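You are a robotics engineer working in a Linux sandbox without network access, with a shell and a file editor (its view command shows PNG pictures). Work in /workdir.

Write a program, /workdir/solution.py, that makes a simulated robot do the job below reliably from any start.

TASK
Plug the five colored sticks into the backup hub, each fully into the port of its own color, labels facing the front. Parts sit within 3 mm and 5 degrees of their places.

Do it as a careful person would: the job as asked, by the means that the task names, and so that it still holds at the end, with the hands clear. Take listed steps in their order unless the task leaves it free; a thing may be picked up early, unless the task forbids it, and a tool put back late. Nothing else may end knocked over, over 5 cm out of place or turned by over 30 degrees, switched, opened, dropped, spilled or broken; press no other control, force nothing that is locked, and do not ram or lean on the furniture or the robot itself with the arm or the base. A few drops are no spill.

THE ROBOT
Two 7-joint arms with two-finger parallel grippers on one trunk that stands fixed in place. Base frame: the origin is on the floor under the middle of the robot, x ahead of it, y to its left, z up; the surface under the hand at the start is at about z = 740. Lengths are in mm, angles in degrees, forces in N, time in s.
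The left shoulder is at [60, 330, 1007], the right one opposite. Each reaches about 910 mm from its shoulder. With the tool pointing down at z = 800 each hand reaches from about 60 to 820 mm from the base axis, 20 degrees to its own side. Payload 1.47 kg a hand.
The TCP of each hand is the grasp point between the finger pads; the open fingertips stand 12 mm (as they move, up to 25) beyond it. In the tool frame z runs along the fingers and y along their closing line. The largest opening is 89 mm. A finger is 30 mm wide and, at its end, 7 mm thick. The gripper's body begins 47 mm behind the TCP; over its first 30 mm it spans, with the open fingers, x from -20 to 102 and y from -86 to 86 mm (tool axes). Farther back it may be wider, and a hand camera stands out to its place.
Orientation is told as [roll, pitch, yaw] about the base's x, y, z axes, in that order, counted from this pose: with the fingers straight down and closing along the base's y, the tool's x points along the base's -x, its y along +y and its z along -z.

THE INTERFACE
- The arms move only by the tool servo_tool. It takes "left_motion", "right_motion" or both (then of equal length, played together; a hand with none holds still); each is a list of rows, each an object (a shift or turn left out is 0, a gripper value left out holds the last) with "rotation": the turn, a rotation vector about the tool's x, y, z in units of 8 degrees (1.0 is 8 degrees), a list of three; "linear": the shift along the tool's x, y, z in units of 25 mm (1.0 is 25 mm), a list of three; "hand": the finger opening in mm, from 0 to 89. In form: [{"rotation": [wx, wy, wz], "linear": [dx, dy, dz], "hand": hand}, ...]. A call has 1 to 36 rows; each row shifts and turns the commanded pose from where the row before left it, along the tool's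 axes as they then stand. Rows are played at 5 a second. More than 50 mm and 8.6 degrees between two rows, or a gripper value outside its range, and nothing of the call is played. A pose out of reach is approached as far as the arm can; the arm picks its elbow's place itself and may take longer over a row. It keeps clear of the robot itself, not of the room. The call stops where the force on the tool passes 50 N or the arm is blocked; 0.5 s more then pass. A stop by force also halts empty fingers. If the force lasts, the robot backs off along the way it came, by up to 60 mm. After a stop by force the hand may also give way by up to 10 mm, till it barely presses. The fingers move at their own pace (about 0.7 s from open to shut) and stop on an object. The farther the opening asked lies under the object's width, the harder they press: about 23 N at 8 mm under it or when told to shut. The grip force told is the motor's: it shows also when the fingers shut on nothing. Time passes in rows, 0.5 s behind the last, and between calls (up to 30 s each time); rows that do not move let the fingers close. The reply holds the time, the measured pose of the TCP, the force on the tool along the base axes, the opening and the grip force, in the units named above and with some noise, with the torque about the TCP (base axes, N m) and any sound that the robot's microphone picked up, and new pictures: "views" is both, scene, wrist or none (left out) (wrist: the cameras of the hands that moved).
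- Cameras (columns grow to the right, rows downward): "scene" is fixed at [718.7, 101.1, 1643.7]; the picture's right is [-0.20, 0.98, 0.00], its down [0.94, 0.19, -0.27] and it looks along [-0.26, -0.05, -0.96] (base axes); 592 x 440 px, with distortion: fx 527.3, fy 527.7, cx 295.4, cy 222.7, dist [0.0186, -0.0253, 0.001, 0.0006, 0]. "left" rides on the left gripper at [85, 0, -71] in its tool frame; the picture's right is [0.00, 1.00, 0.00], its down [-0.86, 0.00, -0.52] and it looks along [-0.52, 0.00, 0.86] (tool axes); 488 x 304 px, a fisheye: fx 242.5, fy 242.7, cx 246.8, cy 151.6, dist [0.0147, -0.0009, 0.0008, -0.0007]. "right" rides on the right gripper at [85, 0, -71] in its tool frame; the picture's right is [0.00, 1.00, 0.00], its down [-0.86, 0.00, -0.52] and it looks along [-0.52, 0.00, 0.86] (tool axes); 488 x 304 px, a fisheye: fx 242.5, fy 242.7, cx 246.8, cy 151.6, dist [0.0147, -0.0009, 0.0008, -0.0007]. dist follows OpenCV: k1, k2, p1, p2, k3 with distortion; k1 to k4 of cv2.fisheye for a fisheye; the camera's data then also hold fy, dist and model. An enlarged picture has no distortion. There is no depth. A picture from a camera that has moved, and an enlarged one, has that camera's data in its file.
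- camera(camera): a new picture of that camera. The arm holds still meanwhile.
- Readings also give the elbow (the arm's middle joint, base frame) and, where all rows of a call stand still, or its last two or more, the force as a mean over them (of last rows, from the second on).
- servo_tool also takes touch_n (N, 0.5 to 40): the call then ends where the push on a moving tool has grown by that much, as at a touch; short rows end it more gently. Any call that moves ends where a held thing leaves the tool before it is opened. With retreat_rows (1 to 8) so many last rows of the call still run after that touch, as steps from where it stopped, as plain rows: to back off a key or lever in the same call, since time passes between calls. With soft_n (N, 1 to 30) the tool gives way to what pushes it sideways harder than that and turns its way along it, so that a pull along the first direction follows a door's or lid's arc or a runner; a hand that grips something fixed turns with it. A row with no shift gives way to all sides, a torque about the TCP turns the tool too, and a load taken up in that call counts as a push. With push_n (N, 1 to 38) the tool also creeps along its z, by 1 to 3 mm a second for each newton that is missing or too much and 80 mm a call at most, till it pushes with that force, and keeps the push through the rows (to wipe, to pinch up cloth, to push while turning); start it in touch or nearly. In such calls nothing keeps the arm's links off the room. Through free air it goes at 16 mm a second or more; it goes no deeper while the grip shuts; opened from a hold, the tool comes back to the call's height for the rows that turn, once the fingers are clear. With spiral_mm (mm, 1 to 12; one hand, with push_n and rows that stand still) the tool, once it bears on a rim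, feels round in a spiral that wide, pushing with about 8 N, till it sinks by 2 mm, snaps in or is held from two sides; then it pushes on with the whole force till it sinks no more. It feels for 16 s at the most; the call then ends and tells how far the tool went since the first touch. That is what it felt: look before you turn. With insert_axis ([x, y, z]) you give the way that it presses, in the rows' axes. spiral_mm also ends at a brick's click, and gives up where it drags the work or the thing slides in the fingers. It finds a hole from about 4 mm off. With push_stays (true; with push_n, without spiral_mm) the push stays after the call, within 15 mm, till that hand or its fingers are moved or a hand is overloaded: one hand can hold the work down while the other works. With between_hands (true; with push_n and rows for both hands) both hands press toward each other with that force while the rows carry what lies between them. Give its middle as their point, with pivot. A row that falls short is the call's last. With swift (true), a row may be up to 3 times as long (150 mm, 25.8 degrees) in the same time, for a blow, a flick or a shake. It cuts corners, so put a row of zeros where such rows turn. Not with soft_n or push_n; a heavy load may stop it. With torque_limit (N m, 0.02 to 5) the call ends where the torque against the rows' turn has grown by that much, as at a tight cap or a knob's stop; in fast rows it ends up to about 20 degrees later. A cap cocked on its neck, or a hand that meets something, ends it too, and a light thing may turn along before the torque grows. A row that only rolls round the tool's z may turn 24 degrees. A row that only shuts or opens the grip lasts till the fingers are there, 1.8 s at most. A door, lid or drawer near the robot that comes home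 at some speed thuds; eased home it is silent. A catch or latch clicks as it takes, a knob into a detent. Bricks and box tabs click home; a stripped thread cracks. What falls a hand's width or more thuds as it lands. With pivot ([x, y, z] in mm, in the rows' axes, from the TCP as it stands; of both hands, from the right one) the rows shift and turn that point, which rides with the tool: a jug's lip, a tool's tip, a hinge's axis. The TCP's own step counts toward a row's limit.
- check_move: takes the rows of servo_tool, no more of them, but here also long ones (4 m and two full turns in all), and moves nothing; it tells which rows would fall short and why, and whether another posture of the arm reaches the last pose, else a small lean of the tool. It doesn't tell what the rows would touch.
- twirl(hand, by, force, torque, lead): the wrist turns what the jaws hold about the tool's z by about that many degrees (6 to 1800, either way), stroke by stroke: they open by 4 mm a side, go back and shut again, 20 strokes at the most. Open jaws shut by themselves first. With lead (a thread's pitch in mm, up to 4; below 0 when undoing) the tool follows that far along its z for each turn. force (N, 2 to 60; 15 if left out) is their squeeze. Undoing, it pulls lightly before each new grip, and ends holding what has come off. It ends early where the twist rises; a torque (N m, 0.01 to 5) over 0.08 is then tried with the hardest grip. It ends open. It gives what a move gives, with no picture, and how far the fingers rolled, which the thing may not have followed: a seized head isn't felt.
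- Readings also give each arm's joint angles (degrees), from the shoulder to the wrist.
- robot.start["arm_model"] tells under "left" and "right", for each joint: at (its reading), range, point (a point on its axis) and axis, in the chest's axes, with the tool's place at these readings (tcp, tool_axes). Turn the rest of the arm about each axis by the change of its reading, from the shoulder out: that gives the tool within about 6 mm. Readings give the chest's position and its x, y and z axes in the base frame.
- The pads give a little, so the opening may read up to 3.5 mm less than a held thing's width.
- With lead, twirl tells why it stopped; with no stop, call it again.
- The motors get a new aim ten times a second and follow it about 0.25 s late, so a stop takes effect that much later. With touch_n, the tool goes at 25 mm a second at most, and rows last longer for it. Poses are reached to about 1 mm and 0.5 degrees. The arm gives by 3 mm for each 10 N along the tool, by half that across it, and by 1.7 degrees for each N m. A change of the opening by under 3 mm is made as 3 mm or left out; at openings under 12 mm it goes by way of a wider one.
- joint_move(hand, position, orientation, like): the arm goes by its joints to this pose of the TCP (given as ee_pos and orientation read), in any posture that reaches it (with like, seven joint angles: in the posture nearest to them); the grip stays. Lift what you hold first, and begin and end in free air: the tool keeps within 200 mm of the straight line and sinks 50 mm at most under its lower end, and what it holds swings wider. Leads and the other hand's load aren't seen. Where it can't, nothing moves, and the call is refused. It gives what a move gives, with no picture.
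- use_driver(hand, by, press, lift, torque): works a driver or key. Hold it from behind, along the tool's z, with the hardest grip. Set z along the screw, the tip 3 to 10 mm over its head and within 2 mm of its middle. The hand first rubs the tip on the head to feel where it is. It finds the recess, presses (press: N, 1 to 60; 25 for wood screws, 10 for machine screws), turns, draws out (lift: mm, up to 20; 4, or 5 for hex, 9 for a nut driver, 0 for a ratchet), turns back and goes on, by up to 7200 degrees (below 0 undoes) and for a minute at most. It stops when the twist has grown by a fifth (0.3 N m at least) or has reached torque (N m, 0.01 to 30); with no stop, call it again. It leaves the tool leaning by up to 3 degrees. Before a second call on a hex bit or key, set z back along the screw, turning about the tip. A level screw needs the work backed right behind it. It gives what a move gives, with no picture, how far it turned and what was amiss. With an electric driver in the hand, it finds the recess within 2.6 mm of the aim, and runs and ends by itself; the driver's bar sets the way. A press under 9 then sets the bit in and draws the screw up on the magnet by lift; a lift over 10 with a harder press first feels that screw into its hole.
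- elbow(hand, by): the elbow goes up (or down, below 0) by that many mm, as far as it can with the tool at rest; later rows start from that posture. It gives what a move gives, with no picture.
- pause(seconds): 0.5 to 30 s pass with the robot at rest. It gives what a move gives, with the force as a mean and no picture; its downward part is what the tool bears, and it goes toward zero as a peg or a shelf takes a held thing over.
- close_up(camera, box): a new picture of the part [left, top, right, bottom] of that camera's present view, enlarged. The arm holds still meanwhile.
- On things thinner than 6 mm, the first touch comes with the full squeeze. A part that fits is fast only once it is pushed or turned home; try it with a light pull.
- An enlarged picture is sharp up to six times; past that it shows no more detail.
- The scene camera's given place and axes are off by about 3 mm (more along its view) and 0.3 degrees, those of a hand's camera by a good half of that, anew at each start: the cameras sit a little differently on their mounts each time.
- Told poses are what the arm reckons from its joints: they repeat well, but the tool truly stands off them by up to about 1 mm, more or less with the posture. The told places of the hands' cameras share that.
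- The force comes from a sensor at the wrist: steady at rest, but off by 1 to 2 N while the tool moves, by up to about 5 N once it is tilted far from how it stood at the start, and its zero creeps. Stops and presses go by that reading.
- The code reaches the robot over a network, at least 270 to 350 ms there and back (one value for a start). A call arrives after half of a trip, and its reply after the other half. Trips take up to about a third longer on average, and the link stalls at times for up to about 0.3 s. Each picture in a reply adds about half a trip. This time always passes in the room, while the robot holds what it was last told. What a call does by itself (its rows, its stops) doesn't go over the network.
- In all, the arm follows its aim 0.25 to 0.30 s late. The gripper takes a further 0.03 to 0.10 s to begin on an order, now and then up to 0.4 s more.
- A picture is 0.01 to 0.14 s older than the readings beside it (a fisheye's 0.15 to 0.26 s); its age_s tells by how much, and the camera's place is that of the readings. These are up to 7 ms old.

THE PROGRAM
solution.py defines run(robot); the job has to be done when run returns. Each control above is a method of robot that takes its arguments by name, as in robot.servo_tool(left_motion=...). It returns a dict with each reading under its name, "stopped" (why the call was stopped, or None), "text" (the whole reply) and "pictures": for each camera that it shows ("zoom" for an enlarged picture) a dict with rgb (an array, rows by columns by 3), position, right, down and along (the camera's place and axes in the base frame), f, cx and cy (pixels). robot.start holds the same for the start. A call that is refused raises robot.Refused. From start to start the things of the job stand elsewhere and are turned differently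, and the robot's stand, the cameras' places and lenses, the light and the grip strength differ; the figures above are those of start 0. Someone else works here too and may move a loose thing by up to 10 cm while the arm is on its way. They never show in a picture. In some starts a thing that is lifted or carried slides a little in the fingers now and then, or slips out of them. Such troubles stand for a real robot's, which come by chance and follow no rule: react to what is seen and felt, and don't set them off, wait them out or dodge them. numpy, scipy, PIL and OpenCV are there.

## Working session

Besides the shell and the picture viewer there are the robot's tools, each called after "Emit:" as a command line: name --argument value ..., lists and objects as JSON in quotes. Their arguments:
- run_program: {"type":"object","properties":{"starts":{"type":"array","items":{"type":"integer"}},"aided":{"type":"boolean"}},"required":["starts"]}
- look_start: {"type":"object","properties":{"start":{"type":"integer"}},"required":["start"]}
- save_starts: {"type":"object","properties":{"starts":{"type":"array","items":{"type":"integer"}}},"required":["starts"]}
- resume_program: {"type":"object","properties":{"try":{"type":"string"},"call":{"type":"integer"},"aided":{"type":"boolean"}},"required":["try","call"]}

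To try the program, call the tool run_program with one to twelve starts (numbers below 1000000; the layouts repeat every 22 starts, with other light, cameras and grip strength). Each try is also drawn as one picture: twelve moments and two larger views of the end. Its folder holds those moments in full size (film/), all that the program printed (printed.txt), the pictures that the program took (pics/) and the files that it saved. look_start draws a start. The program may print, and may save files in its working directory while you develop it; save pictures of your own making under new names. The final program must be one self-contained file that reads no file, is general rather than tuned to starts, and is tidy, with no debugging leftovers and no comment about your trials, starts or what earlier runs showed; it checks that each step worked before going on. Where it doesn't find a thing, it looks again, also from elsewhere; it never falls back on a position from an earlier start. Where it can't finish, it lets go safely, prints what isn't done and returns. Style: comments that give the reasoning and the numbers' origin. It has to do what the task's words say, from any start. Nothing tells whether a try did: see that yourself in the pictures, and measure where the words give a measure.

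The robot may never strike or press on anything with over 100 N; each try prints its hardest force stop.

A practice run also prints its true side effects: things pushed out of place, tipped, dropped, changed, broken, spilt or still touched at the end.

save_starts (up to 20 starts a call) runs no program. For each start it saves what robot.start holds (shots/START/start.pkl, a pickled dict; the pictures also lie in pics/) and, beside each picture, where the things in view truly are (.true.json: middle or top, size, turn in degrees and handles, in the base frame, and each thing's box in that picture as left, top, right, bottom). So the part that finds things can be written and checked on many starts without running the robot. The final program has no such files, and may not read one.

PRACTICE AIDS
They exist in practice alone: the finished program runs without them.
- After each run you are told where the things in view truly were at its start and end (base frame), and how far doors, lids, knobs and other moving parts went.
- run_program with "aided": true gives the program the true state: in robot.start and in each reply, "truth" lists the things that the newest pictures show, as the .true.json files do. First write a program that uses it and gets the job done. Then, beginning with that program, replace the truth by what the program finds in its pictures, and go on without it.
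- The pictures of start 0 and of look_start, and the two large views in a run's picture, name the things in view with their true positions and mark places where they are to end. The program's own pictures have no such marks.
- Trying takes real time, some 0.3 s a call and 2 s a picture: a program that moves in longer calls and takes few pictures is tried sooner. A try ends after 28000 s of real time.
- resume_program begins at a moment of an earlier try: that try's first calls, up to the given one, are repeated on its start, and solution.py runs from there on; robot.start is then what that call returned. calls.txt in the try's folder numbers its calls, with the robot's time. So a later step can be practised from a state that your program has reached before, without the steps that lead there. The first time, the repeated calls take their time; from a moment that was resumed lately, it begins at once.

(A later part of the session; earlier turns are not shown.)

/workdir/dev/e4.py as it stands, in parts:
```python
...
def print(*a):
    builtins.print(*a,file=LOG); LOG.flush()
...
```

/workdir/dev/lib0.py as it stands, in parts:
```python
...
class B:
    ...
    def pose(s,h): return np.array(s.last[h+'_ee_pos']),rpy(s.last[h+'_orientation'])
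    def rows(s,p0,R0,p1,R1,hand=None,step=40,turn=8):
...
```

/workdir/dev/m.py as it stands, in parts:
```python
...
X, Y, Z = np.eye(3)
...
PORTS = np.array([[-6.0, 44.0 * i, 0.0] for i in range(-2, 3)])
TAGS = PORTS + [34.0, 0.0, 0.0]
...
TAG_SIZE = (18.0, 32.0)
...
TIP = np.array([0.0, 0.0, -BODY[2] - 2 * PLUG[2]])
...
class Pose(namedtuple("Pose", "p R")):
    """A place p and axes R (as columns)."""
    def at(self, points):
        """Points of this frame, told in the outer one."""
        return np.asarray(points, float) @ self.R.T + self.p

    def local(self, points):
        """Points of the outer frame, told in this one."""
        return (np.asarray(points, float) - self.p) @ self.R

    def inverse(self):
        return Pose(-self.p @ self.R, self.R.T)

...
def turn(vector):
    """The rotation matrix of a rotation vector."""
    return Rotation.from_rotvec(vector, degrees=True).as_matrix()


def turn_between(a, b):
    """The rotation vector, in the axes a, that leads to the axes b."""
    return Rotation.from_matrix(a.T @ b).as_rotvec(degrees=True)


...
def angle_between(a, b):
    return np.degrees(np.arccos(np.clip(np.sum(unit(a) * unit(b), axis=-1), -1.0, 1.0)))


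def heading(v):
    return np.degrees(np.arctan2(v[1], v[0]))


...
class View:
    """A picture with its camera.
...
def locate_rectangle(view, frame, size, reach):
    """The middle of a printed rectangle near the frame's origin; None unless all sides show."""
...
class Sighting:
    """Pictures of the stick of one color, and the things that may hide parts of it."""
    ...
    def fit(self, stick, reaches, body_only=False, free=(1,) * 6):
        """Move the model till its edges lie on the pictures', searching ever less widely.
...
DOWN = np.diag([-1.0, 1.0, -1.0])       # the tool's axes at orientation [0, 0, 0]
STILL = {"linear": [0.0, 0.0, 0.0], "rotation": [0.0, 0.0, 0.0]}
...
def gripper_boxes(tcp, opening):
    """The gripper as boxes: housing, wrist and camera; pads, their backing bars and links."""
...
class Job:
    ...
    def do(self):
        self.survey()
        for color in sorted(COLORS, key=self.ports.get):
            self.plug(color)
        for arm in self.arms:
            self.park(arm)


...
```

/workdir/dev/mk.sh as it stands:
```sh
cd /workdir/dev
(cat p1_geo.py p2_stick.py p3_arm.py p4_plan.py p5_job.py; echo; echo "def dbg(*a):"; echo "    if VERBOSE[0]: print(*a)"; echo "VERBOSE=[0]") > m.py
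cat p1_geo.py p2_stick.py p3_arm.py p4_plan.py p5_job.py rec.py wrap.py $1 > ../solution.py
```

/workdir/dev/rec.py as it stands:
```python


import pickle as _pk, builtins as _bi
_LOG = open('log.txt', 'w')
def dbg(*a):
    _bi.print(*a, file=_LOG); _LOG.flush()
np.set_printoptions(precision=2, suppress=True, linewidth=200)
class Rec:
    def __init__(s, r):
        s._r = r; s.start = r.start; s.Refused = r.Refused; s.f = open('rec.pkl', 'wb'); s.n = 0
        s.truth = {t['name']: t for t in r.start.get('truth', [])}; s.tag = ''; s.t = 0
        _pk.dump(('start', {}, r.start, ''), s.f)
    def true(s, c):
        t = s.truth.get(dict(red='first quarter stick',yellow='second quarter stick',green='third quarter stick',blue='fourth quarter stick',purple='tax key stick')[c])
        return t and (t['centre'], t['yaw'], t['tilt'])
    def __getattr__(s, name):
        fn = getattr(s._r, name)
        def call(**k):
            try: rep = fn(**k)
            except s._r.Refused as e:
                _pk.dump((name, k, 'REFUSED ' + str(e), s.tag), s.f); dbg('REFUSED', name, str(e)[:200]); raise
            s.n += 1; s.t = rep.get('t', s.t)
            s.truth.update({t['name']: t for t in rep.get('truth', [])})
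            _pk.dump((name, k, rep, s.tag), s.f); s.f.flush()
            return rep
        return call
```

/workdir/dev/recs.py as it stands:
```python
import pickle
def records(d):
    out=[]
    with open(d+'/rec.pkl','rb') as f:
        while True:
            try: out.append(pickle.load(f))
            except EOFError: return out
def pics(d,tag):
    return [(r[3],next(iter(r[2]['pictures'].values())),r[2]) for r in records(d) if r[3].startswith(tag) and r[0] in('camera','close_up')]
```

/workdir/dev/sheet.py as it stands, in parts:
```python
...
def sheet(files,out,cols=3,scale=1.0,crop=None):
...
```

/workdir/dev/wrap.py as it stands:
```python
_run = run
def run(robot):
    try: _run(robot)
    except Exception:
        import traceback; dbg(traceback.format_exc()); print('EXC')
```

View /workdir/runs/012_start0/film.png

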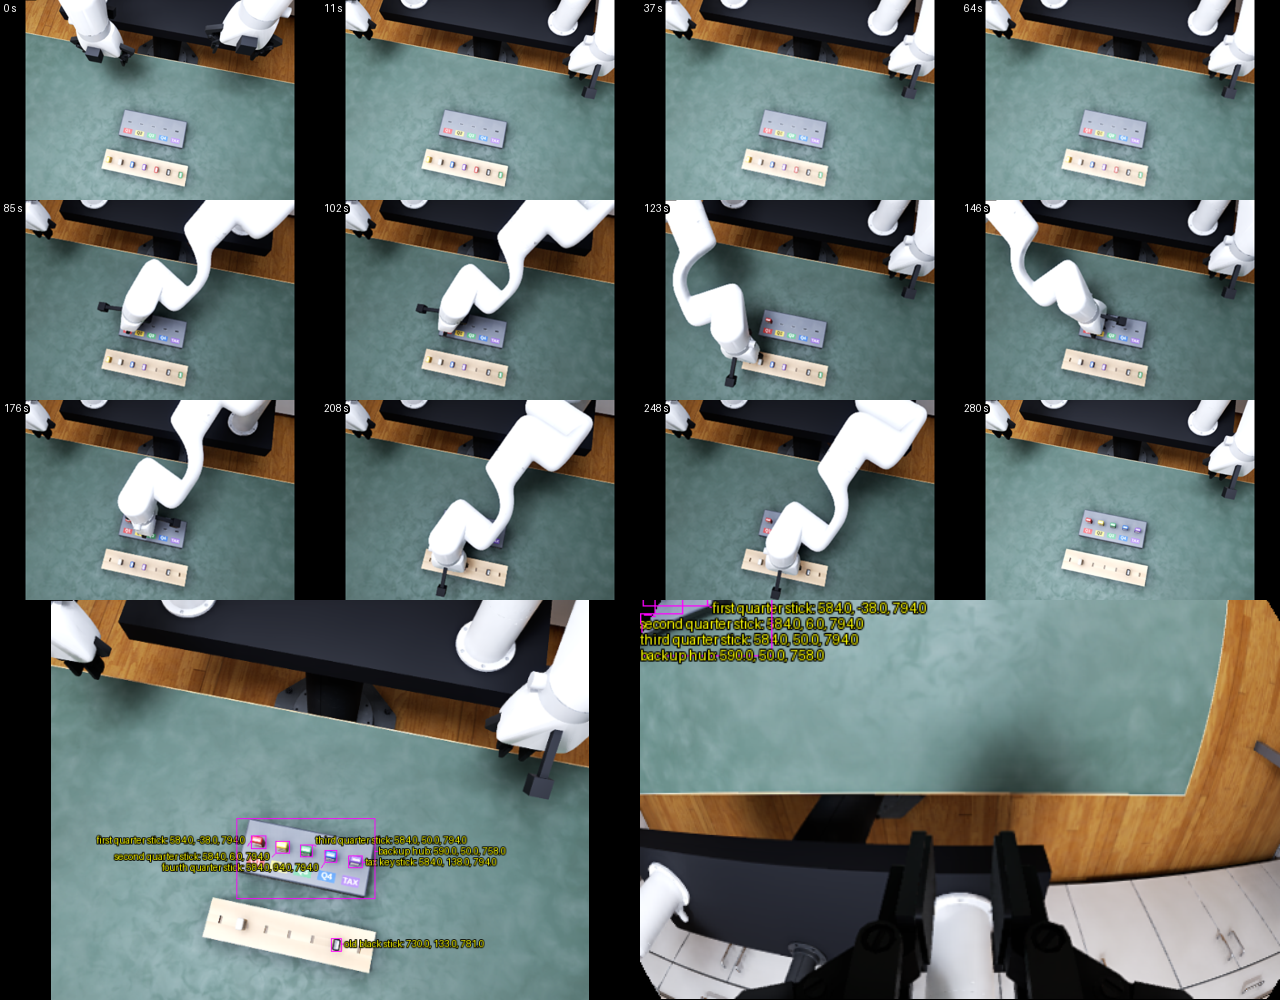

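```bash
cd /workdir/dev; cat > calls.py <<'E'
import sys,numpy as np
from recs import records
np.set_printoptions(precision=1,suppress=True,linewidth=220)
R=records('../runs/'+sys.argv[1]); a,b=float(sys.argv[2]),float(sys.argv[3]); t=0
for i,(n,k,r,tag) in enumerate(R):
    if not isinstance(r,dict): print(i,n,r); continue
    t=r.get('t',t)
    if not a<=t<=b: continue
    if n=='servo_tool':
        sd='left' if 'left_motion' in k else 'right'; rows=k[sd+'_motion']
        print(i,t,sd[0],len(rows),'sum',np.sum([x['linear'] for x in rows],0)*25,{q:v for q,v in k.items() if 'motion' not in q and q!='insert_axis'},rows[0].get('hand',''),'->',np.array(r[sd+'_ee_pos']),np.array(r[sd+'_orientation']),'F',np.array(r[sd+'_ft_force']),r[sd+'_opening'],'snap' if 'snap' in r['text'] else '',(r['stopped'] or '')[:50])
    else: print(i,t,n,k if n!='close_up' else '')
E
python calls.py 012_start0 78 108; python calls.py 012_start0 130 150
```

```text
39 78.7 l 1 sum [0. 0. 0.] {} 0.0 -> [731.   92.2 803.4] [ -0.2  12.1 180. ] F [-0.3  0.  -0.1] 12.0  
40 80.1 l 3 sum [  2.9   0.  -13.7] {'touch_n': 15.0}  -> [731.   92.1 817.7] [ -0.2  12.1 180. ] F [-0.1  0.  -0.3] 12.0  
41 81.2 l 1 sum [  3.3   0.  -15.7] {}  -> [731.1  92.7 832.6] [ -0.2  12.  180. ] F [ 0.   0.4 -0.8] 12.0  
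42 85.2 l 15 sum [-25.7 169.2 -17.1] {}  -> [583.2 -27.8 844.8] [ 0.  12.2 89.9] F [-0.1  0.5  0.1] 12.0  
43 85.2 close_up 
44 85.2 close_up 
45 87.5 l 1 sum [ 6.3  0.3 16.7] {}  -> [582.6 -37.6 829.4] [ 0.  12.2 89.4] F [0.  0.1 0.4] 12.0  
46 88.5 l 1 sum [-0.3 -1.8 -0.4] {}  -> [584.6 -37.2 829.1] [ 0.  12.2 89.4] F [ 0.   0.3 -0.1] 12.0  
47 90.3 l 8 sum [-2.5  0.  11.7] {'touch_n': 5.0}  -> [584.5 -37.7 826.2] [ 0.1 12.3 89.4] F [-0.1 -0.2  0.1] 12.0  stopped in row 5 (left hand): the force on the too
48 92.2 l 5 sum [0. 0. 0.] {'push_n': 10.0}  -> [585.3 -37.9 825.6] [-0.2 12.2 89.4] F [-2.9  1.5  9. ] 12.0  
49 92.2 close_up 
50 96.5 l 5 sum [0. 0. 0.] {'push_n': 24.0, 'spiral_mm': 4.0}  -> [584.  -39.3 815.2] [-0.2 11.9 89.3] F [-0.3  0.2  0.2] 12.0 snap stopped in row 5 (left hand): it sank and bears ag
51 98.3 l 5 sum [0. 0. 0.] {'push_n': 24.0}  -> [584.4 -39.5 815.2] [ 0.  11.8 89.3] F [-12.    9.1  24.8] 12.0  
52 100.2 l 5 sum [0. 0. 0.] {'push_n': 32.0}  -> [585.  -40.2 813.7] [ 0.  11.9 89.3] F [-14.8  10.8  30.5] 12.0  
53 102.3 l 1 sum [0. 0. 0.] {} 22.0 -> [584.6 -40.1 813.7] [-0.1 11.9 89.3] F [-0.1  0.5  0.3] 22.0  
54 103.8 l 3 sum [ -0.  -0. -45.] {}  -> [583.7 -29.8 837.4] [-0.1 11.9 89.4] F [-0.5  0.2  0. ] 22.0  
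55 105.4 l 4 sum [  5.2  64.5 -44.8] {}  -> [519.4 -25.2 882.1] [-0.2 11.9 89.4] F [0.1 0.2 0.1] 22.0  
56 105.4 close_up 
70 134.3 r 17 sum [ -54.  -136.6  -20.9] {}  -> [583.7  -5.3 843.1] [ -0.1  12.  -90.7] F [ 0.7 -1.   0.5] 12.0  
71 134.3 close_up 
72 134.3 close_up 
73 136.5 r 1 sum [ 5.5  1.3 16.6] {}  -> [584.9   3.  827.7] [ -0.3  11.9 -89.7] F [-0.2 -0.3  0.2] 12.0  
74 137.6 r 1 sum [ 0.8  0.2 -0.3] {}  -> [585.4   4.6 827.6] [ -0.3  11.9 -89.7] F [ 0.1 -0.4 -0.1] 12.0  
75 140.0 r 8 sum [-2.5  0.  11.7] {'touch_n': 5.0}  -> [584.3   5.7 821.4] [ -0.3  12.1 -89.6] F [ 0.7  1.6 -2.1] 12.0  stopped in row 8 (right hand): the force on the to
76 141.9 r 5 sum [0. 0. 0.] {'push_n': 10.0}  -> [584.5   6.1 819.1] [ -0.4  12.  -89.6] F [-4.3 -2.1 10.2] 12.0  
77 143.7 r 5 sum [0. 0. 0.] {'push_n': 24.0}  -> [584.5   6.3 813.9] [ -0.3  11.8 -89.5] F [-10.1  -6.1  23.7] 12.0 snap 
78 145.8 r 1 sum [0. 0. 0.] {} 22.0 -> [584.4   6.3 814. ] [ -0.3  11.8 -89.5] F [ 0.2 -0.8  0. ] 22.0  
79 147.3 r 3 sum [ -0.   0. -45.] {}  -> [585.1  -4.2 842.8] [ -0.2  11.8 -89.8] F [ 0.1 -0.5  0.3] 22.0  
80 148.8 r 3 sum [  4.6  65.7 -39.4] {}  -> [650.8  -7.5 882.5] [ -0.3  11.9 -89.3] F [ 0.6 -0.5  0. ] 22.0  
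81 148.8 close_up 
```

```bash
cd /workdir/dev; python - <<'E'
from recs import records
R=records('../runs/012_start0')
for i in (48,50,51,52,53,54):
    print(i,'\n'.join(l for l in R[i][2]['text'].split('\n') if not l.startswith(('right','chest','left_j','left_el','left_ori','left_ft_t'))))
E
```

```text
48 t: 92.2
left_ee_pos: [585.3, -37.9, 825.6]
left_ft_force: [-2.9, 1.5, 9.0]
left_mean force: [-3.07, 1.53, 8.32]
left_opening: 12.0
left_finger_force: 23.3
left joints allow a turn about the tool's z of: [140.0, -260.0]
50 t: 96.5
left_ee_pos: [584.0, -39.3, 815.2]
left_ft_force: [-0.3, 0.2, 0.2]
left_mean force: [-2.86, 0.78, 10.67]
left_opening: 12.0
left_finger_force: 23.3
left joints allow a turn about the tool's z of: [140.0, -260.0]
the left tool went since the first touch: [-0.1, -0.7, -6.8]
heard: snap
stopped in row 5 (left hand): it sank and bears again, or is held from two sides; the commanded pose is now the measured one
51 t: 98.3
left_ee_pos: [584.4, -39.5, 815.2]
left_ft_force: [-12.0, 9.1, 24.8]
left_mean force: [-9.45, 7.08, 19.04]
left_opening: 12.0
left_finger_force: 22.9
left joints allow a turn about the tool's z of: [140.0, -260.0]
52 t: 100.2
left_ee_pos: [585.0, -40.2, 813.7]
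left_ft_force: [-14.8, 10.8, 30.5]
left_mean force: [-14.41, 10.52, 29.66]
left_opening: 12.0
left_finger_force: 22.7
left joints allow a turn about the tool's z of: [140.0, -260.0]
53 t: 102.3
left_ee_pos: [584.6, -40.1, 813.7]
left_ft_force: [-0.1, 0.5, 0.3]
left_mean force: [-0.27, 0.38, 0.51]
left_opening: 22.0
left_finger_force: 0.0
left joints allow a turn about the tool's z of: [140.0, -260.0]
54 t: 103.8
left_ee_pos: [583.7, -29.8, 837.4]
left_ft_force: [-0.5, 0.2, 0.0]
left_opening: 22.0
left_finger_force: 0.1
left joints allow a turn about the tool's z of: [140.0, -260.0]
```

```bash
cd /workdir/dev; sed -n 48,54p ../runs/012_start0/calls.txt | cut -c1-150; cat > x1.py <<'E'
def run(robot):
    def show(tag,r): print(tag,r['t'],r['left_ee_pos'],r['left_ft_force'],r['left_opening'],'snap' in r['text'],(r['stopped'] or '')[:60])
    a=robot.start; show('start',a)
    R=Rotation.from_euler("xyz",a['left_orientation'],degrees=True).as_matrix()@DOWN; d=-Z@R
    row=lambda mm:{'linear':(d*mm/25).tolist()}
    show('push',robot.servo_tool(left_motion=[STILL]*5,push_n=24.,insert_axis=d.tolist()))
    show('pause',robot.pause(seconds=1.))
    show('still',robot.servo_tool(left_motion=[STILL]))
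    show('up1',robot.servo_tool(left_motion=[row(-1)]))
    show('up3',robot.servo_tool(left_motion=[row(-3)]))
    show('touch',robot.servo_tool(left_motion=[row(1.5)]*14,touch_n=20.))
    show('pause',robot.pause(seconds=1.))
    show('open',robot.servo_tool(left_motion=[dict(STILL,hand=22.)]))
    show('up20',robot.servo_tool(left_motion=[row(-20)]))
E
sh mk.sh x1.py
```

```text
48 92.2 s servo_tool
49 92.5 s close_up
50 96.5 s servo_tool
51 98.3 s servo_tool
52 100.2 s servo_tool
53 102.3 s servo_tool
54 103.8 s servo_tool
```

Emit:
resume_program --try "012_start0" --call 50

```text
start 0: the program ran to its end; ended at 112 s after 9 calls; force stops 0; side effects: hub is still touched; picture: runs/013_start0/film.png
truly, at the start (base frame, mm): first quarter stick middle [730.0, 92.0, 781.0], turned 0.0 degrees; second quarter stick middle [730.0, -76.0, 781.0], turned 180.0 degrees; third quarter stick middle [730.0, 176.0, 781.0], turned 180.0 degrees; fourth quarter stick middle [730.0, 8.0, 781.0], turned 0.0 degrees; tax key stick middle [730.0, 50.0, 781.0], turned 180.0 degrees; backup hub middle [590.0, 50.0, 758.0], turned 90.0 degrees; old white stick middle [730.0, -34.0, 781.0], turned 0.0 degrees; stick rack middle [730.0, 50.0, 752.0], turned 90.0 degrees; old black stick middle [730.0, 134.0, 781.0], turned 0.0 degrees
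truly, at the end (base frame, mm): first quarter stick middle [585.0, -38.0, 794.0], turned -91.0 degrees; second quarter stick middle [730.0, -76.0, 781.0], turned 180.0 degrees; third quarter stick middle [730.0, 176.0, 781.0], turned 180.0 degrees; fourth quarter stick middle [730.0, 8.0, 781.0], turned 0.0 degrees; tax key stick middle [730.0, 50.0, 781.0], turned 180.0 degrees; backup hub middle [590.0, 50.0, 758.0], turned 90.0 degrees; old white stick middle [730.0, -34.0, 781.0], turned 0.0 degrees; stick rack middle [730.0, 50.0, 752.0], turned 90.0 degrees; old black stick middle [730.0, 134.0, 781.0], turned 0.0 degrees
start 96.5 [584.0, -39.5, 815.1] [-0.3, 0.2, 0.2] 12.0 True stopped in row 5 (left hand): it sank and bears again, or is
push 98.3 [584.4, -39.7, 815.1] [-12.0, 9.1, 24.8] 12.0 False 
pause 100.2 [584.4, -39.7, 815.1] [-11.9, 8.8, 24.8] 12.0 False 
still 101.2 [584.5, -39.7, 815.1] [-11.8, 8.7, 25.0] 12.0 False 
up1 102.2 [584.5, -39.7, 815.1] [-11.3, 8.3, 23.7] 12.0 False 
up3 103.3 [584.5, -39.7, 815.1] [-9.7, 6.9, 18.9] 12.0 False 
touch 107.0 [584.8, -42.8, 803.4] [-14.0, 7.7, 31.8] 12.0 False 
pause 108.8 [584.9, -42.8, 803.4] [-13.6, 7.5, 31.5] 12.0 False 
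open 110.9 [584.9, -42.7, 803.5] [0.1, 0.6, 0.5] 22.0 False 
up20 112.0 [584.4, -41.1, 803.4] [-0.2, -1.1, 2.8] 22.0 False
```

```bash
cd /workdir/dev; python - <<'E'
from recs import records; from sheet import sheet
R=records('../runs/012_start0')
L=[(i,r[2]['pictures']['zoom']['rgb']) for i,r in enumerate(R) if r[0]=='close_up']
print([i for i,_ in L], L[0][1].shape)
D=dict(L)
idx=[i for i,r in enumerate(R) if r[0]=='close_up' and R[i-1][0]=='servo_tool' and R[i-1][1].get('push_n')==10]
print(idx)
sheet([D[43],D[44]]+[D[i] for i in idx]+[D[72]],'/tmp/s.png',3,0.85)
E
```

```text
[33, 35, 43, 44, 49, 56, 58, 61, 63, 71, 72, 81, 83, 86, 88, 96, 97, 102, 107, 109, 111, 113, 121, 122, 131, 133, 135, 137, 145, 146, 151, 156, 158] (488, 488, 3)
[49, 102, 151]
```

View /tmp/s.png

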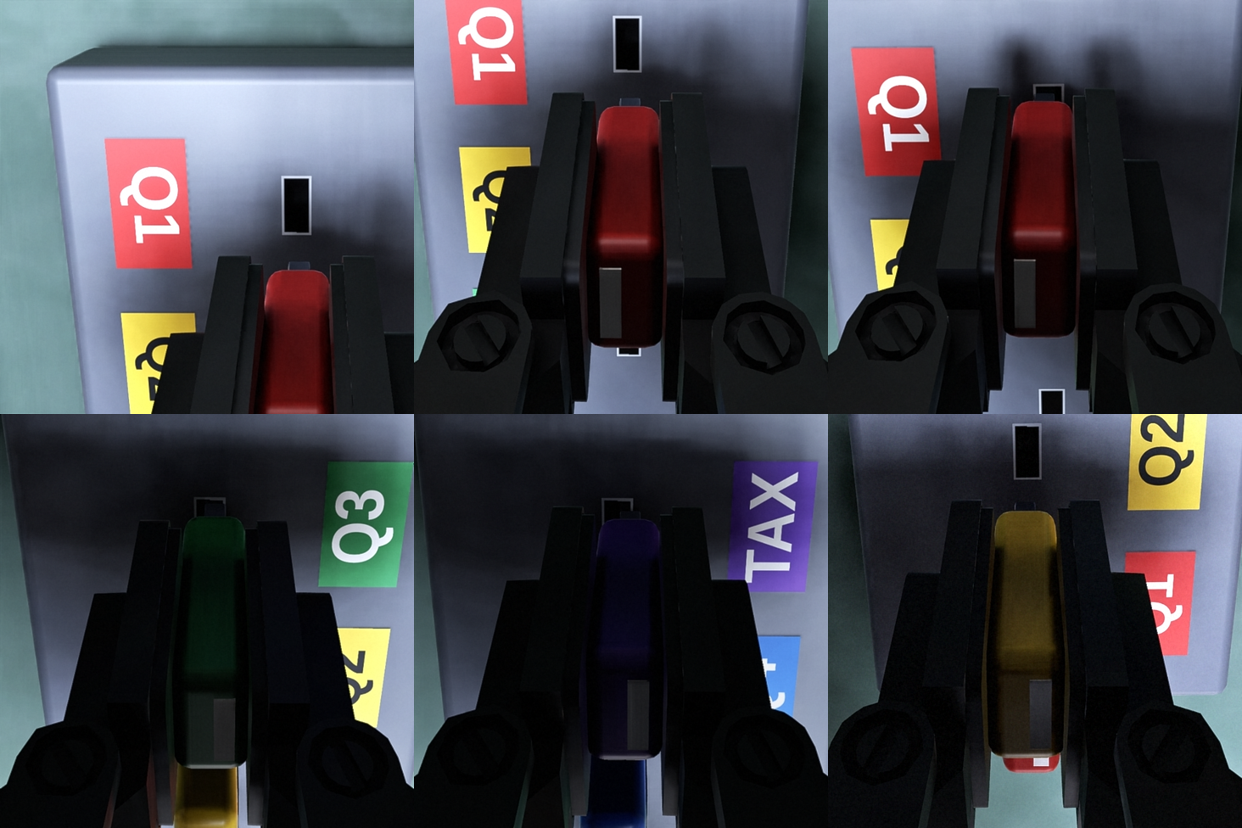

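```bash
cd /workdir/dev; cp m.py m012.py; cat > replay.py <<'E'
import pickle
from recs import records
class Done(Exception): pass
class Replay:
    class Refused(Exception): pass
    def __init__(s,d):
        s.R=records('/workdir/runs/'+d); s.start=s.R[0][2]; s.i=0; s.t=0; s.truth={}
    def true(s,c): return None
    def __getattr__(s,name):
        def call(**k):
            s.i+=1
            if s.i>=len(s.R): raise Done()
            n,kk,rep,_=s.R[s.i]
            assert n==name,(s.i,n,name)
            if isinstance(rep,str): raise s.Refused(rep)
            s.t=rep.get('t',s.t); return rep
        return call
E
cat > t12.py <<'E'
from m012 import *; import m012 as m; from replay import *
np.set_printoptions(precision=2,suppress=True,linewidth=200)
old=Job.check_fingers
def cf(self,arm,color):
    pic=self.robot.R[self.robot.i+1][2]['pictures']['zoom']; v=View(pic,arm.mount,arm.bias); E=arm.tcp*arm.held
    H=Sighting([v],color,[])
    pads=gripper_boxes(arm.tcp,arm.opening)
    f=H.fit(E,(2,1.5,1),free=(0,1,1,0,0,0)); g=H.fit(E,(2,1.5,1),free=(1,1,1,0,0,0))
    port,tag=PORTS[self.ports[color]],TAGS[self.ports[color]]
    t=locate_rectangle(v,Pose(self.hub.at(tag),self.hub.R),TAG_SIZE,4.)
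    T=arm.tcp
    print(color,'z %.0f'%T.p[2],'fit yz',(f.p-E.p)@T.R,'fit xyz',(g.p-E.p)@T.R,'tag d(base)',None if t is None else t-self.hub.at(tag),'tip-port(base)',(E.at(TIP)-self.hub.at(port))[:2], 'tool y',T.R[:2,1].round(), 'cam in tool',T.local(View(pic).eye))
    old(self,arm,color)
Job.check_fingers=cf
Job(Replay('012_start0')).do()
E
OMP_NUM_THREADS=1 python t12.py
```

```text
red z 845 fit yz [ 0.43 -0.37 -2.02] fit xyz [-1.06 -0.57 -0.79] tag d(base) None tip-port(base) [-1.17  9.39] tool y [-1.  0.] cam in tool [ 84.37  -0.82 -70.36]
red z 826 fit yz [-0.06  0.01  0.28] fit xyz [-0.39 -0.09  0.55] tag d(base) [-0.02 -0.25  0.  ] tip-port(base) [ 1.1  -0.71] tool y [-1.  0.] cam in tool [ 84.95  -0.46 -70.64]
yellow z 843 fit yz [ 0.44  0.79 -2.09] fit xyz [-0.18  0.71 -1.48] tag d(base) None tip-port(base) [-1.44 -8.88] tool y [ 1. -0.] cam in tool [ 82.01  -0.52 -71.82]
green z 845 fit yz [-0.04  0.61  0.38] fit xyz [-0.34  0.57  0.73] tag d(base) None tip-port(base) [  0.25 -11.07] tool y [1. 0.] cam in tool [ 85.02   0.52 -69.73]
green z 826 fit yz [ 0.09  0.97 -0.93] fit xyz [-0.92  0.75  0.33] tag d(base) [-0.35 -0.43  0.  ] tip-port(base) [-0.43  0.5 ] tool y [1. 0.] cam in tool [ 85.15   1.04 -70.36]
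blue z 846 fit yz [ 0.13 -0.87 -0.61] fit xyz [-0.58 -0.87 -0.03] tag d(base) None tip-port(base) [ 1.42 10.4 ] tool y [-1. -0.] cam in tool [ 84.57  -0.95 -70.03]
purple z 845 fit yz [ 0.13  1.15 -0.59] fit xyz [-0.72  1.12  0.09] tag d(base) None tip-port(base) [-0.56 -9.17] tool y [1. 0.] cam in tool [ 85.45   0.9  -70.86]
purple z 827 fit yz [ 0.09  0.87 -0.44] fit xyz [-0.31  0.82 -0.03] tag d(base) [-0.05  0.2   0.  ] tip-port(base) [ 1.41 -0.46] tool y [1. 0.] cam in tool [ 85.12   0.84 -70.54]
```

```bash
cd /workdir/dev; cat > t13.py <<'E'
from m import *; from recs import records; import sys
np.set_printoptions(precision=2,suppress=True,linewidth=200)
R=records('../runs/'+sys.argv[1]); last={}
for i,(n,k,r,_) in enumerate(R):
    if not isinstance(r,dict): continue
    for sd in('left','right'):
        if sd+'_ee_pos' in r: last[sd]=Pose(np.array(r[sd+'_ee_pos']),Rotation.from_euler('xyz',r[sd+'_orientation'],degrees=True).as_matrix()@DOWN)
    for nm,p in r.get('pictures',{}).items():
        sd=k.get('camera',nm)
        if sd==sys.argv[2] and i<int(sys.argv[3]):
            T=last[sd]; v=View(p); nom=T.R@np.array([[0,1,0],[-.857,0,-.515],[-.515,0,.857]]).T
            print(i,n,T.p,'hd %.0f'%heading(T.R[:,0]),'base',v.eye-T.at([85,0,-71]),'tool',T.local(v.eye)-[85,0,-71], 'rot',turn_between(nom,v.pose.R) if n!='close_up' else '')
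E
python t13.py 012_start0 left 60; python t13.py 012_start0 right 85
```

```text
0 start [ 402.8  228.3 1099.9] hd 180 base [ 0.8  0.1 -0.3] tool [-0.8  0.1  0.3] rot [-0.09  0.02  0.07]
7 camera [594.7  47.8 849.9] hd -90 base [1.29 0.4  0.5 ] tool [-0.41 -1.29 -0.5 ] rot [-0.14  0.02 -0.07]
9 camera [594.3  47.9 850.6] hd -0 base [ 0.73 -0.03 -0.35] tool [0.73 0.03 0.35] rot [-0.16 -0.1   0.13]
11 camera [594.8  48.3 850.7] hd 90 base [ 0.9  0.1 -0.5] tool [0.1  0.91 0.5 ] rot [-0.14 -0.1   0.16]
13 camera [662.2 221.8 888.5] hd -1 base [ 1.38  0.79 -0.2 ] tool [ 1.29 -0.8   0.48] rot [-0.08 -0.02 -0.18]
15 camera [606.6 115.8 866.3] hd 0 base [ 0.73 -0.55 -0.77] tool [0.03 0.54 1.06] rot [-0.15 -0.07  0.1 ]
17 camera [661.4   7.4 888.7] hd -0 base [ 0.97  0.26 -0.7 ] tool [ 0.8  -0.26  0.89] rot [-0.05 -0.04 -0.01]
33 close_up [716.5 158.1 871.8] hd -1 base [ 1.33  0.32 -0.46] tool [ 1.2  -0.33  0.73] rot 
35 close_up [714.2  26.8 871.8] hd -1 base [ 1.37 -0.08  0.16] tool [1.38 0.07 0.13] rot 
43 close_up [583.2 -27.8 844.8] hd -90 base [ 0.82  0.48 -0.86] tool [-0.65 -0.82  0.74] rot 
44 close_up [583.2 -27.8 844.8] hd -90 base [ 0.82  0.48 -0.76] tool [-0.63 -0.82  0.64] rot 
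49 close_up [585.3 -37.9 825.6] hd -91 base [ 0.46 -0.03 -0.36] tool [-0.05 -0.46  0.36] rot 
56 close_up [519.4 -25.2 882.1] hd -91 base [ 0.87 -0.07 -0.5 ] tool [-0.04 -0.86  0.51] rot 
58 close_up [651.6 -26.7 882.5] hd -91 base [ 0.76  0.13 -0.4 ] tool [-0.22 -0.76  0.37] rot 
0 start [ 450.4 -107.1 1015.3] hd 180 base [-0.1 -1.7  0.6] tool [ 0.1 -1.7 -0.6] rot [-0.08 -0.04  0.08]
20 camera [600.   49.4 850. ] hd -90 base [ 0.18 -1.67  0.76] tool [ 1.68 -0.17 -0.75] rot [-0.14 -0.01  0.04]
22 camera [600.7  48.6 849.6] hd -0 base [-0.23 -1.25  0.05] tool [-0.22  1.25 -0.04] rot [-0.24 -0.08  0.04]
24 camera [599.6  48.9 849. ] hd 90 base [ 0.83 -1.47  0.95] tool [-1.47  0.83 -0.94] rot [-0.1  -0.06  0.14]
26 camera [662.2  87.4 884.5] hd -1 base [ 0.32 -1.25  1.12] tool [ 0.55  1.25 -1.02] rot [-0.06  0.04 -0.03]
28 camera [607.2 -19.  863.6] hd -0 base [ 0.67 -1.92  0.54] tool [0.87 1.91 0.04] rot [-0.26  0.1   0.14]
30 camera [ 660.5 -124.9  885.2] hd -0 base [ 0.82 -3.64  2.12] tool [ 1.25  3.64 -1.9 ] rot [-0.04  0.06  0.18]
61 close_up [ 715.4 -144.2  870.3] hd -1 base [-0.23 -0.7   0.54] tool [-0.11  0.7  -0.57] rot 
63 close_up [716.3 -12.3 870.5] hd -1 base [ 0.62 -1.5   0.72] tool [ 0.76  1.5  -0.57] rot 
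71 close_up [583.7  -5.3 843.1] hd 89 base [ 0.44 -1.07 -0.12] tool [-1.07  0.45 -0.1 ] rot 
72 close_up [583.7  -5.3 843.1] hd 89 base [ 0.44 -1.07  0.18] tool [-1.01  0.45 -0.4 ] rot 
81 close_up [650.8  -7.5 882.5] hd 91 base [ 0.37 -1.33  0.3 ] tool [-1.25  0.35 -0.57] rot 
83 close_up [519.3  -9.8 883.1] hd 91 base [ 0.24 -1.28  0.82] tool [-1.09  0.22 -1.06] rot 
```

```bash
cd /workdir/dev; cat > t14.py <<'E'
from m import *; from recs import records; import sys
np.set_printoptions(precision=2,suppress=True,linewidth=200)
for s in (0,2,3,4,5,7,9,29):
  R=records('../runs/011_start%d'%s); last={}; D={'left':[],'right':[]}
  for i,(n,k,r,tag) in enumerate(R):
    if not isinstance(r,dict): continue
    for sd in('left','right'):
        if sd+'_ee_pos' in r: last[sd]=Pose(np.array(r[sd+'_ee_pos']),Rotation.from_euler('xyz',r[sd+'_orientation'],degrees=True).as_matrix()@DOWN)
    for nm,p in r.get('pictures',{}).items():
        sd=k.get('camera',nm)
        if sd!='scene' and (n=='start' or tag.startswith('cal')): D[sd].append((last[sd],View(p).pose))
  for sd,L in D.items():
    C0=L[0][0].inverse()*L[0][1]
    def e(x,out=False):
        r=[]
        for T,C in L:
            P=T*Pose(x[:3],C0.R@turn(x[3:6])); r+= list(P.p+x[6:9]-C.p)+list(3*turn_between(turn([x[9],x[10],0])@P.R,C.R))
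        return np.append(r,0.01*(x[2]+71))
    f=least_squares(e,np.r_[85,0,-71,np.zeros(8)]); print(s,sd,'m',f.x[:3],'b',f.x[6:9],'rb',f.x[9:],'res',np.abs(f.fun).max().round(2),'pitch %.2f'%angle_between((C0.R@turn(f.x[3:6]))[:,2],Z))
E
python t14.py
```

```text
0 left m [ 85.14  -0.09 -69.84] b [0.95 0.27 0.71] rb [0.04 0.03] res 0.2 pitch 31.14
0 right m [ 85.09  -0.1  -79.21] b [ 0.25 -1.52 -7.52] rb [0.03 0.02] res 0.27 pitch 31.14
2 left m [ 84.96  -0.1  -69.13] b [-0.6  -0.06  1.46] rb [-0.04 -0.04] res 0.19 pitch 31.13
2 right m [ 84.99  -0.18 -75.86] b [ 0.04  0.95 -4.47] rb [-0.05 -0.07] res 0.19 pitch 31.13
3 left m [ 84.92  -0.09 -64.89] b [-0.5  -0.6   5.72] rb [0.03 0.08] res 0.16 pitch 31.16
3 right m [ 85.14  -0.08 -67.25] b [-0.83  0.69  4.25] rb [0.04 0.07] res 0.21 pitch 31.12
4 left m [ 84.95  -0.02 -73.55] b [-1.11  0.16 -3.05] rb [ 0.1  -0.06] res 0.19 pitch 31.13
4 right m [ 85.05  -0.03 -64.85] b [0.35 1.56 6.82] rb [ 0.1  -0.04] res 0.19 pitch 31.12
5 left m [ 85.09   0.03 -71.68] b [-0.94  0.12 -1.22] rb [-0.07  0.07] res 0.18 pitch 31.15
5 right m [ 85.03  -0.09 -74.39] b [ 0.17  1.5  -2.86] rb [-0.03  0.06] res 0.19 pitch 31.14
7 left m [ 85.01   0.06 -73.5 ] b [ 0.63  0.27 -2.92] rb [ 0.03 -0.06] res 0.37 pitch 31.14
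7 right m [ 85.08   0.08 -76.29] b [ 0.26 -0.87 -5.02] rb [ 0.   -0.07] res 0.23 pitch 31.14
9 left m [ 85.04   0.08 -70.05] b [0.51 0.44 0.37] rb [ 0.06 -0.02] res 0.13 pitch 31.15
9 right m [ 85.25   0.07 -71.88] b [ 0.73 -1.01 -0.46] rb [ 0.08 -0.04] res 0.24 pitch 31.14
29 left m [ 85.07   0.16 -72.93] b [ 0.69  0.25 -2.36] rb [0.03 0.04] res 0.19 pitch 31.12
29 right m [ 85.03   0.12 -76.29] b [ 0.12 -1.11 -4.89] rb [0.   0.04] res 0.35 pitch 31.14
```

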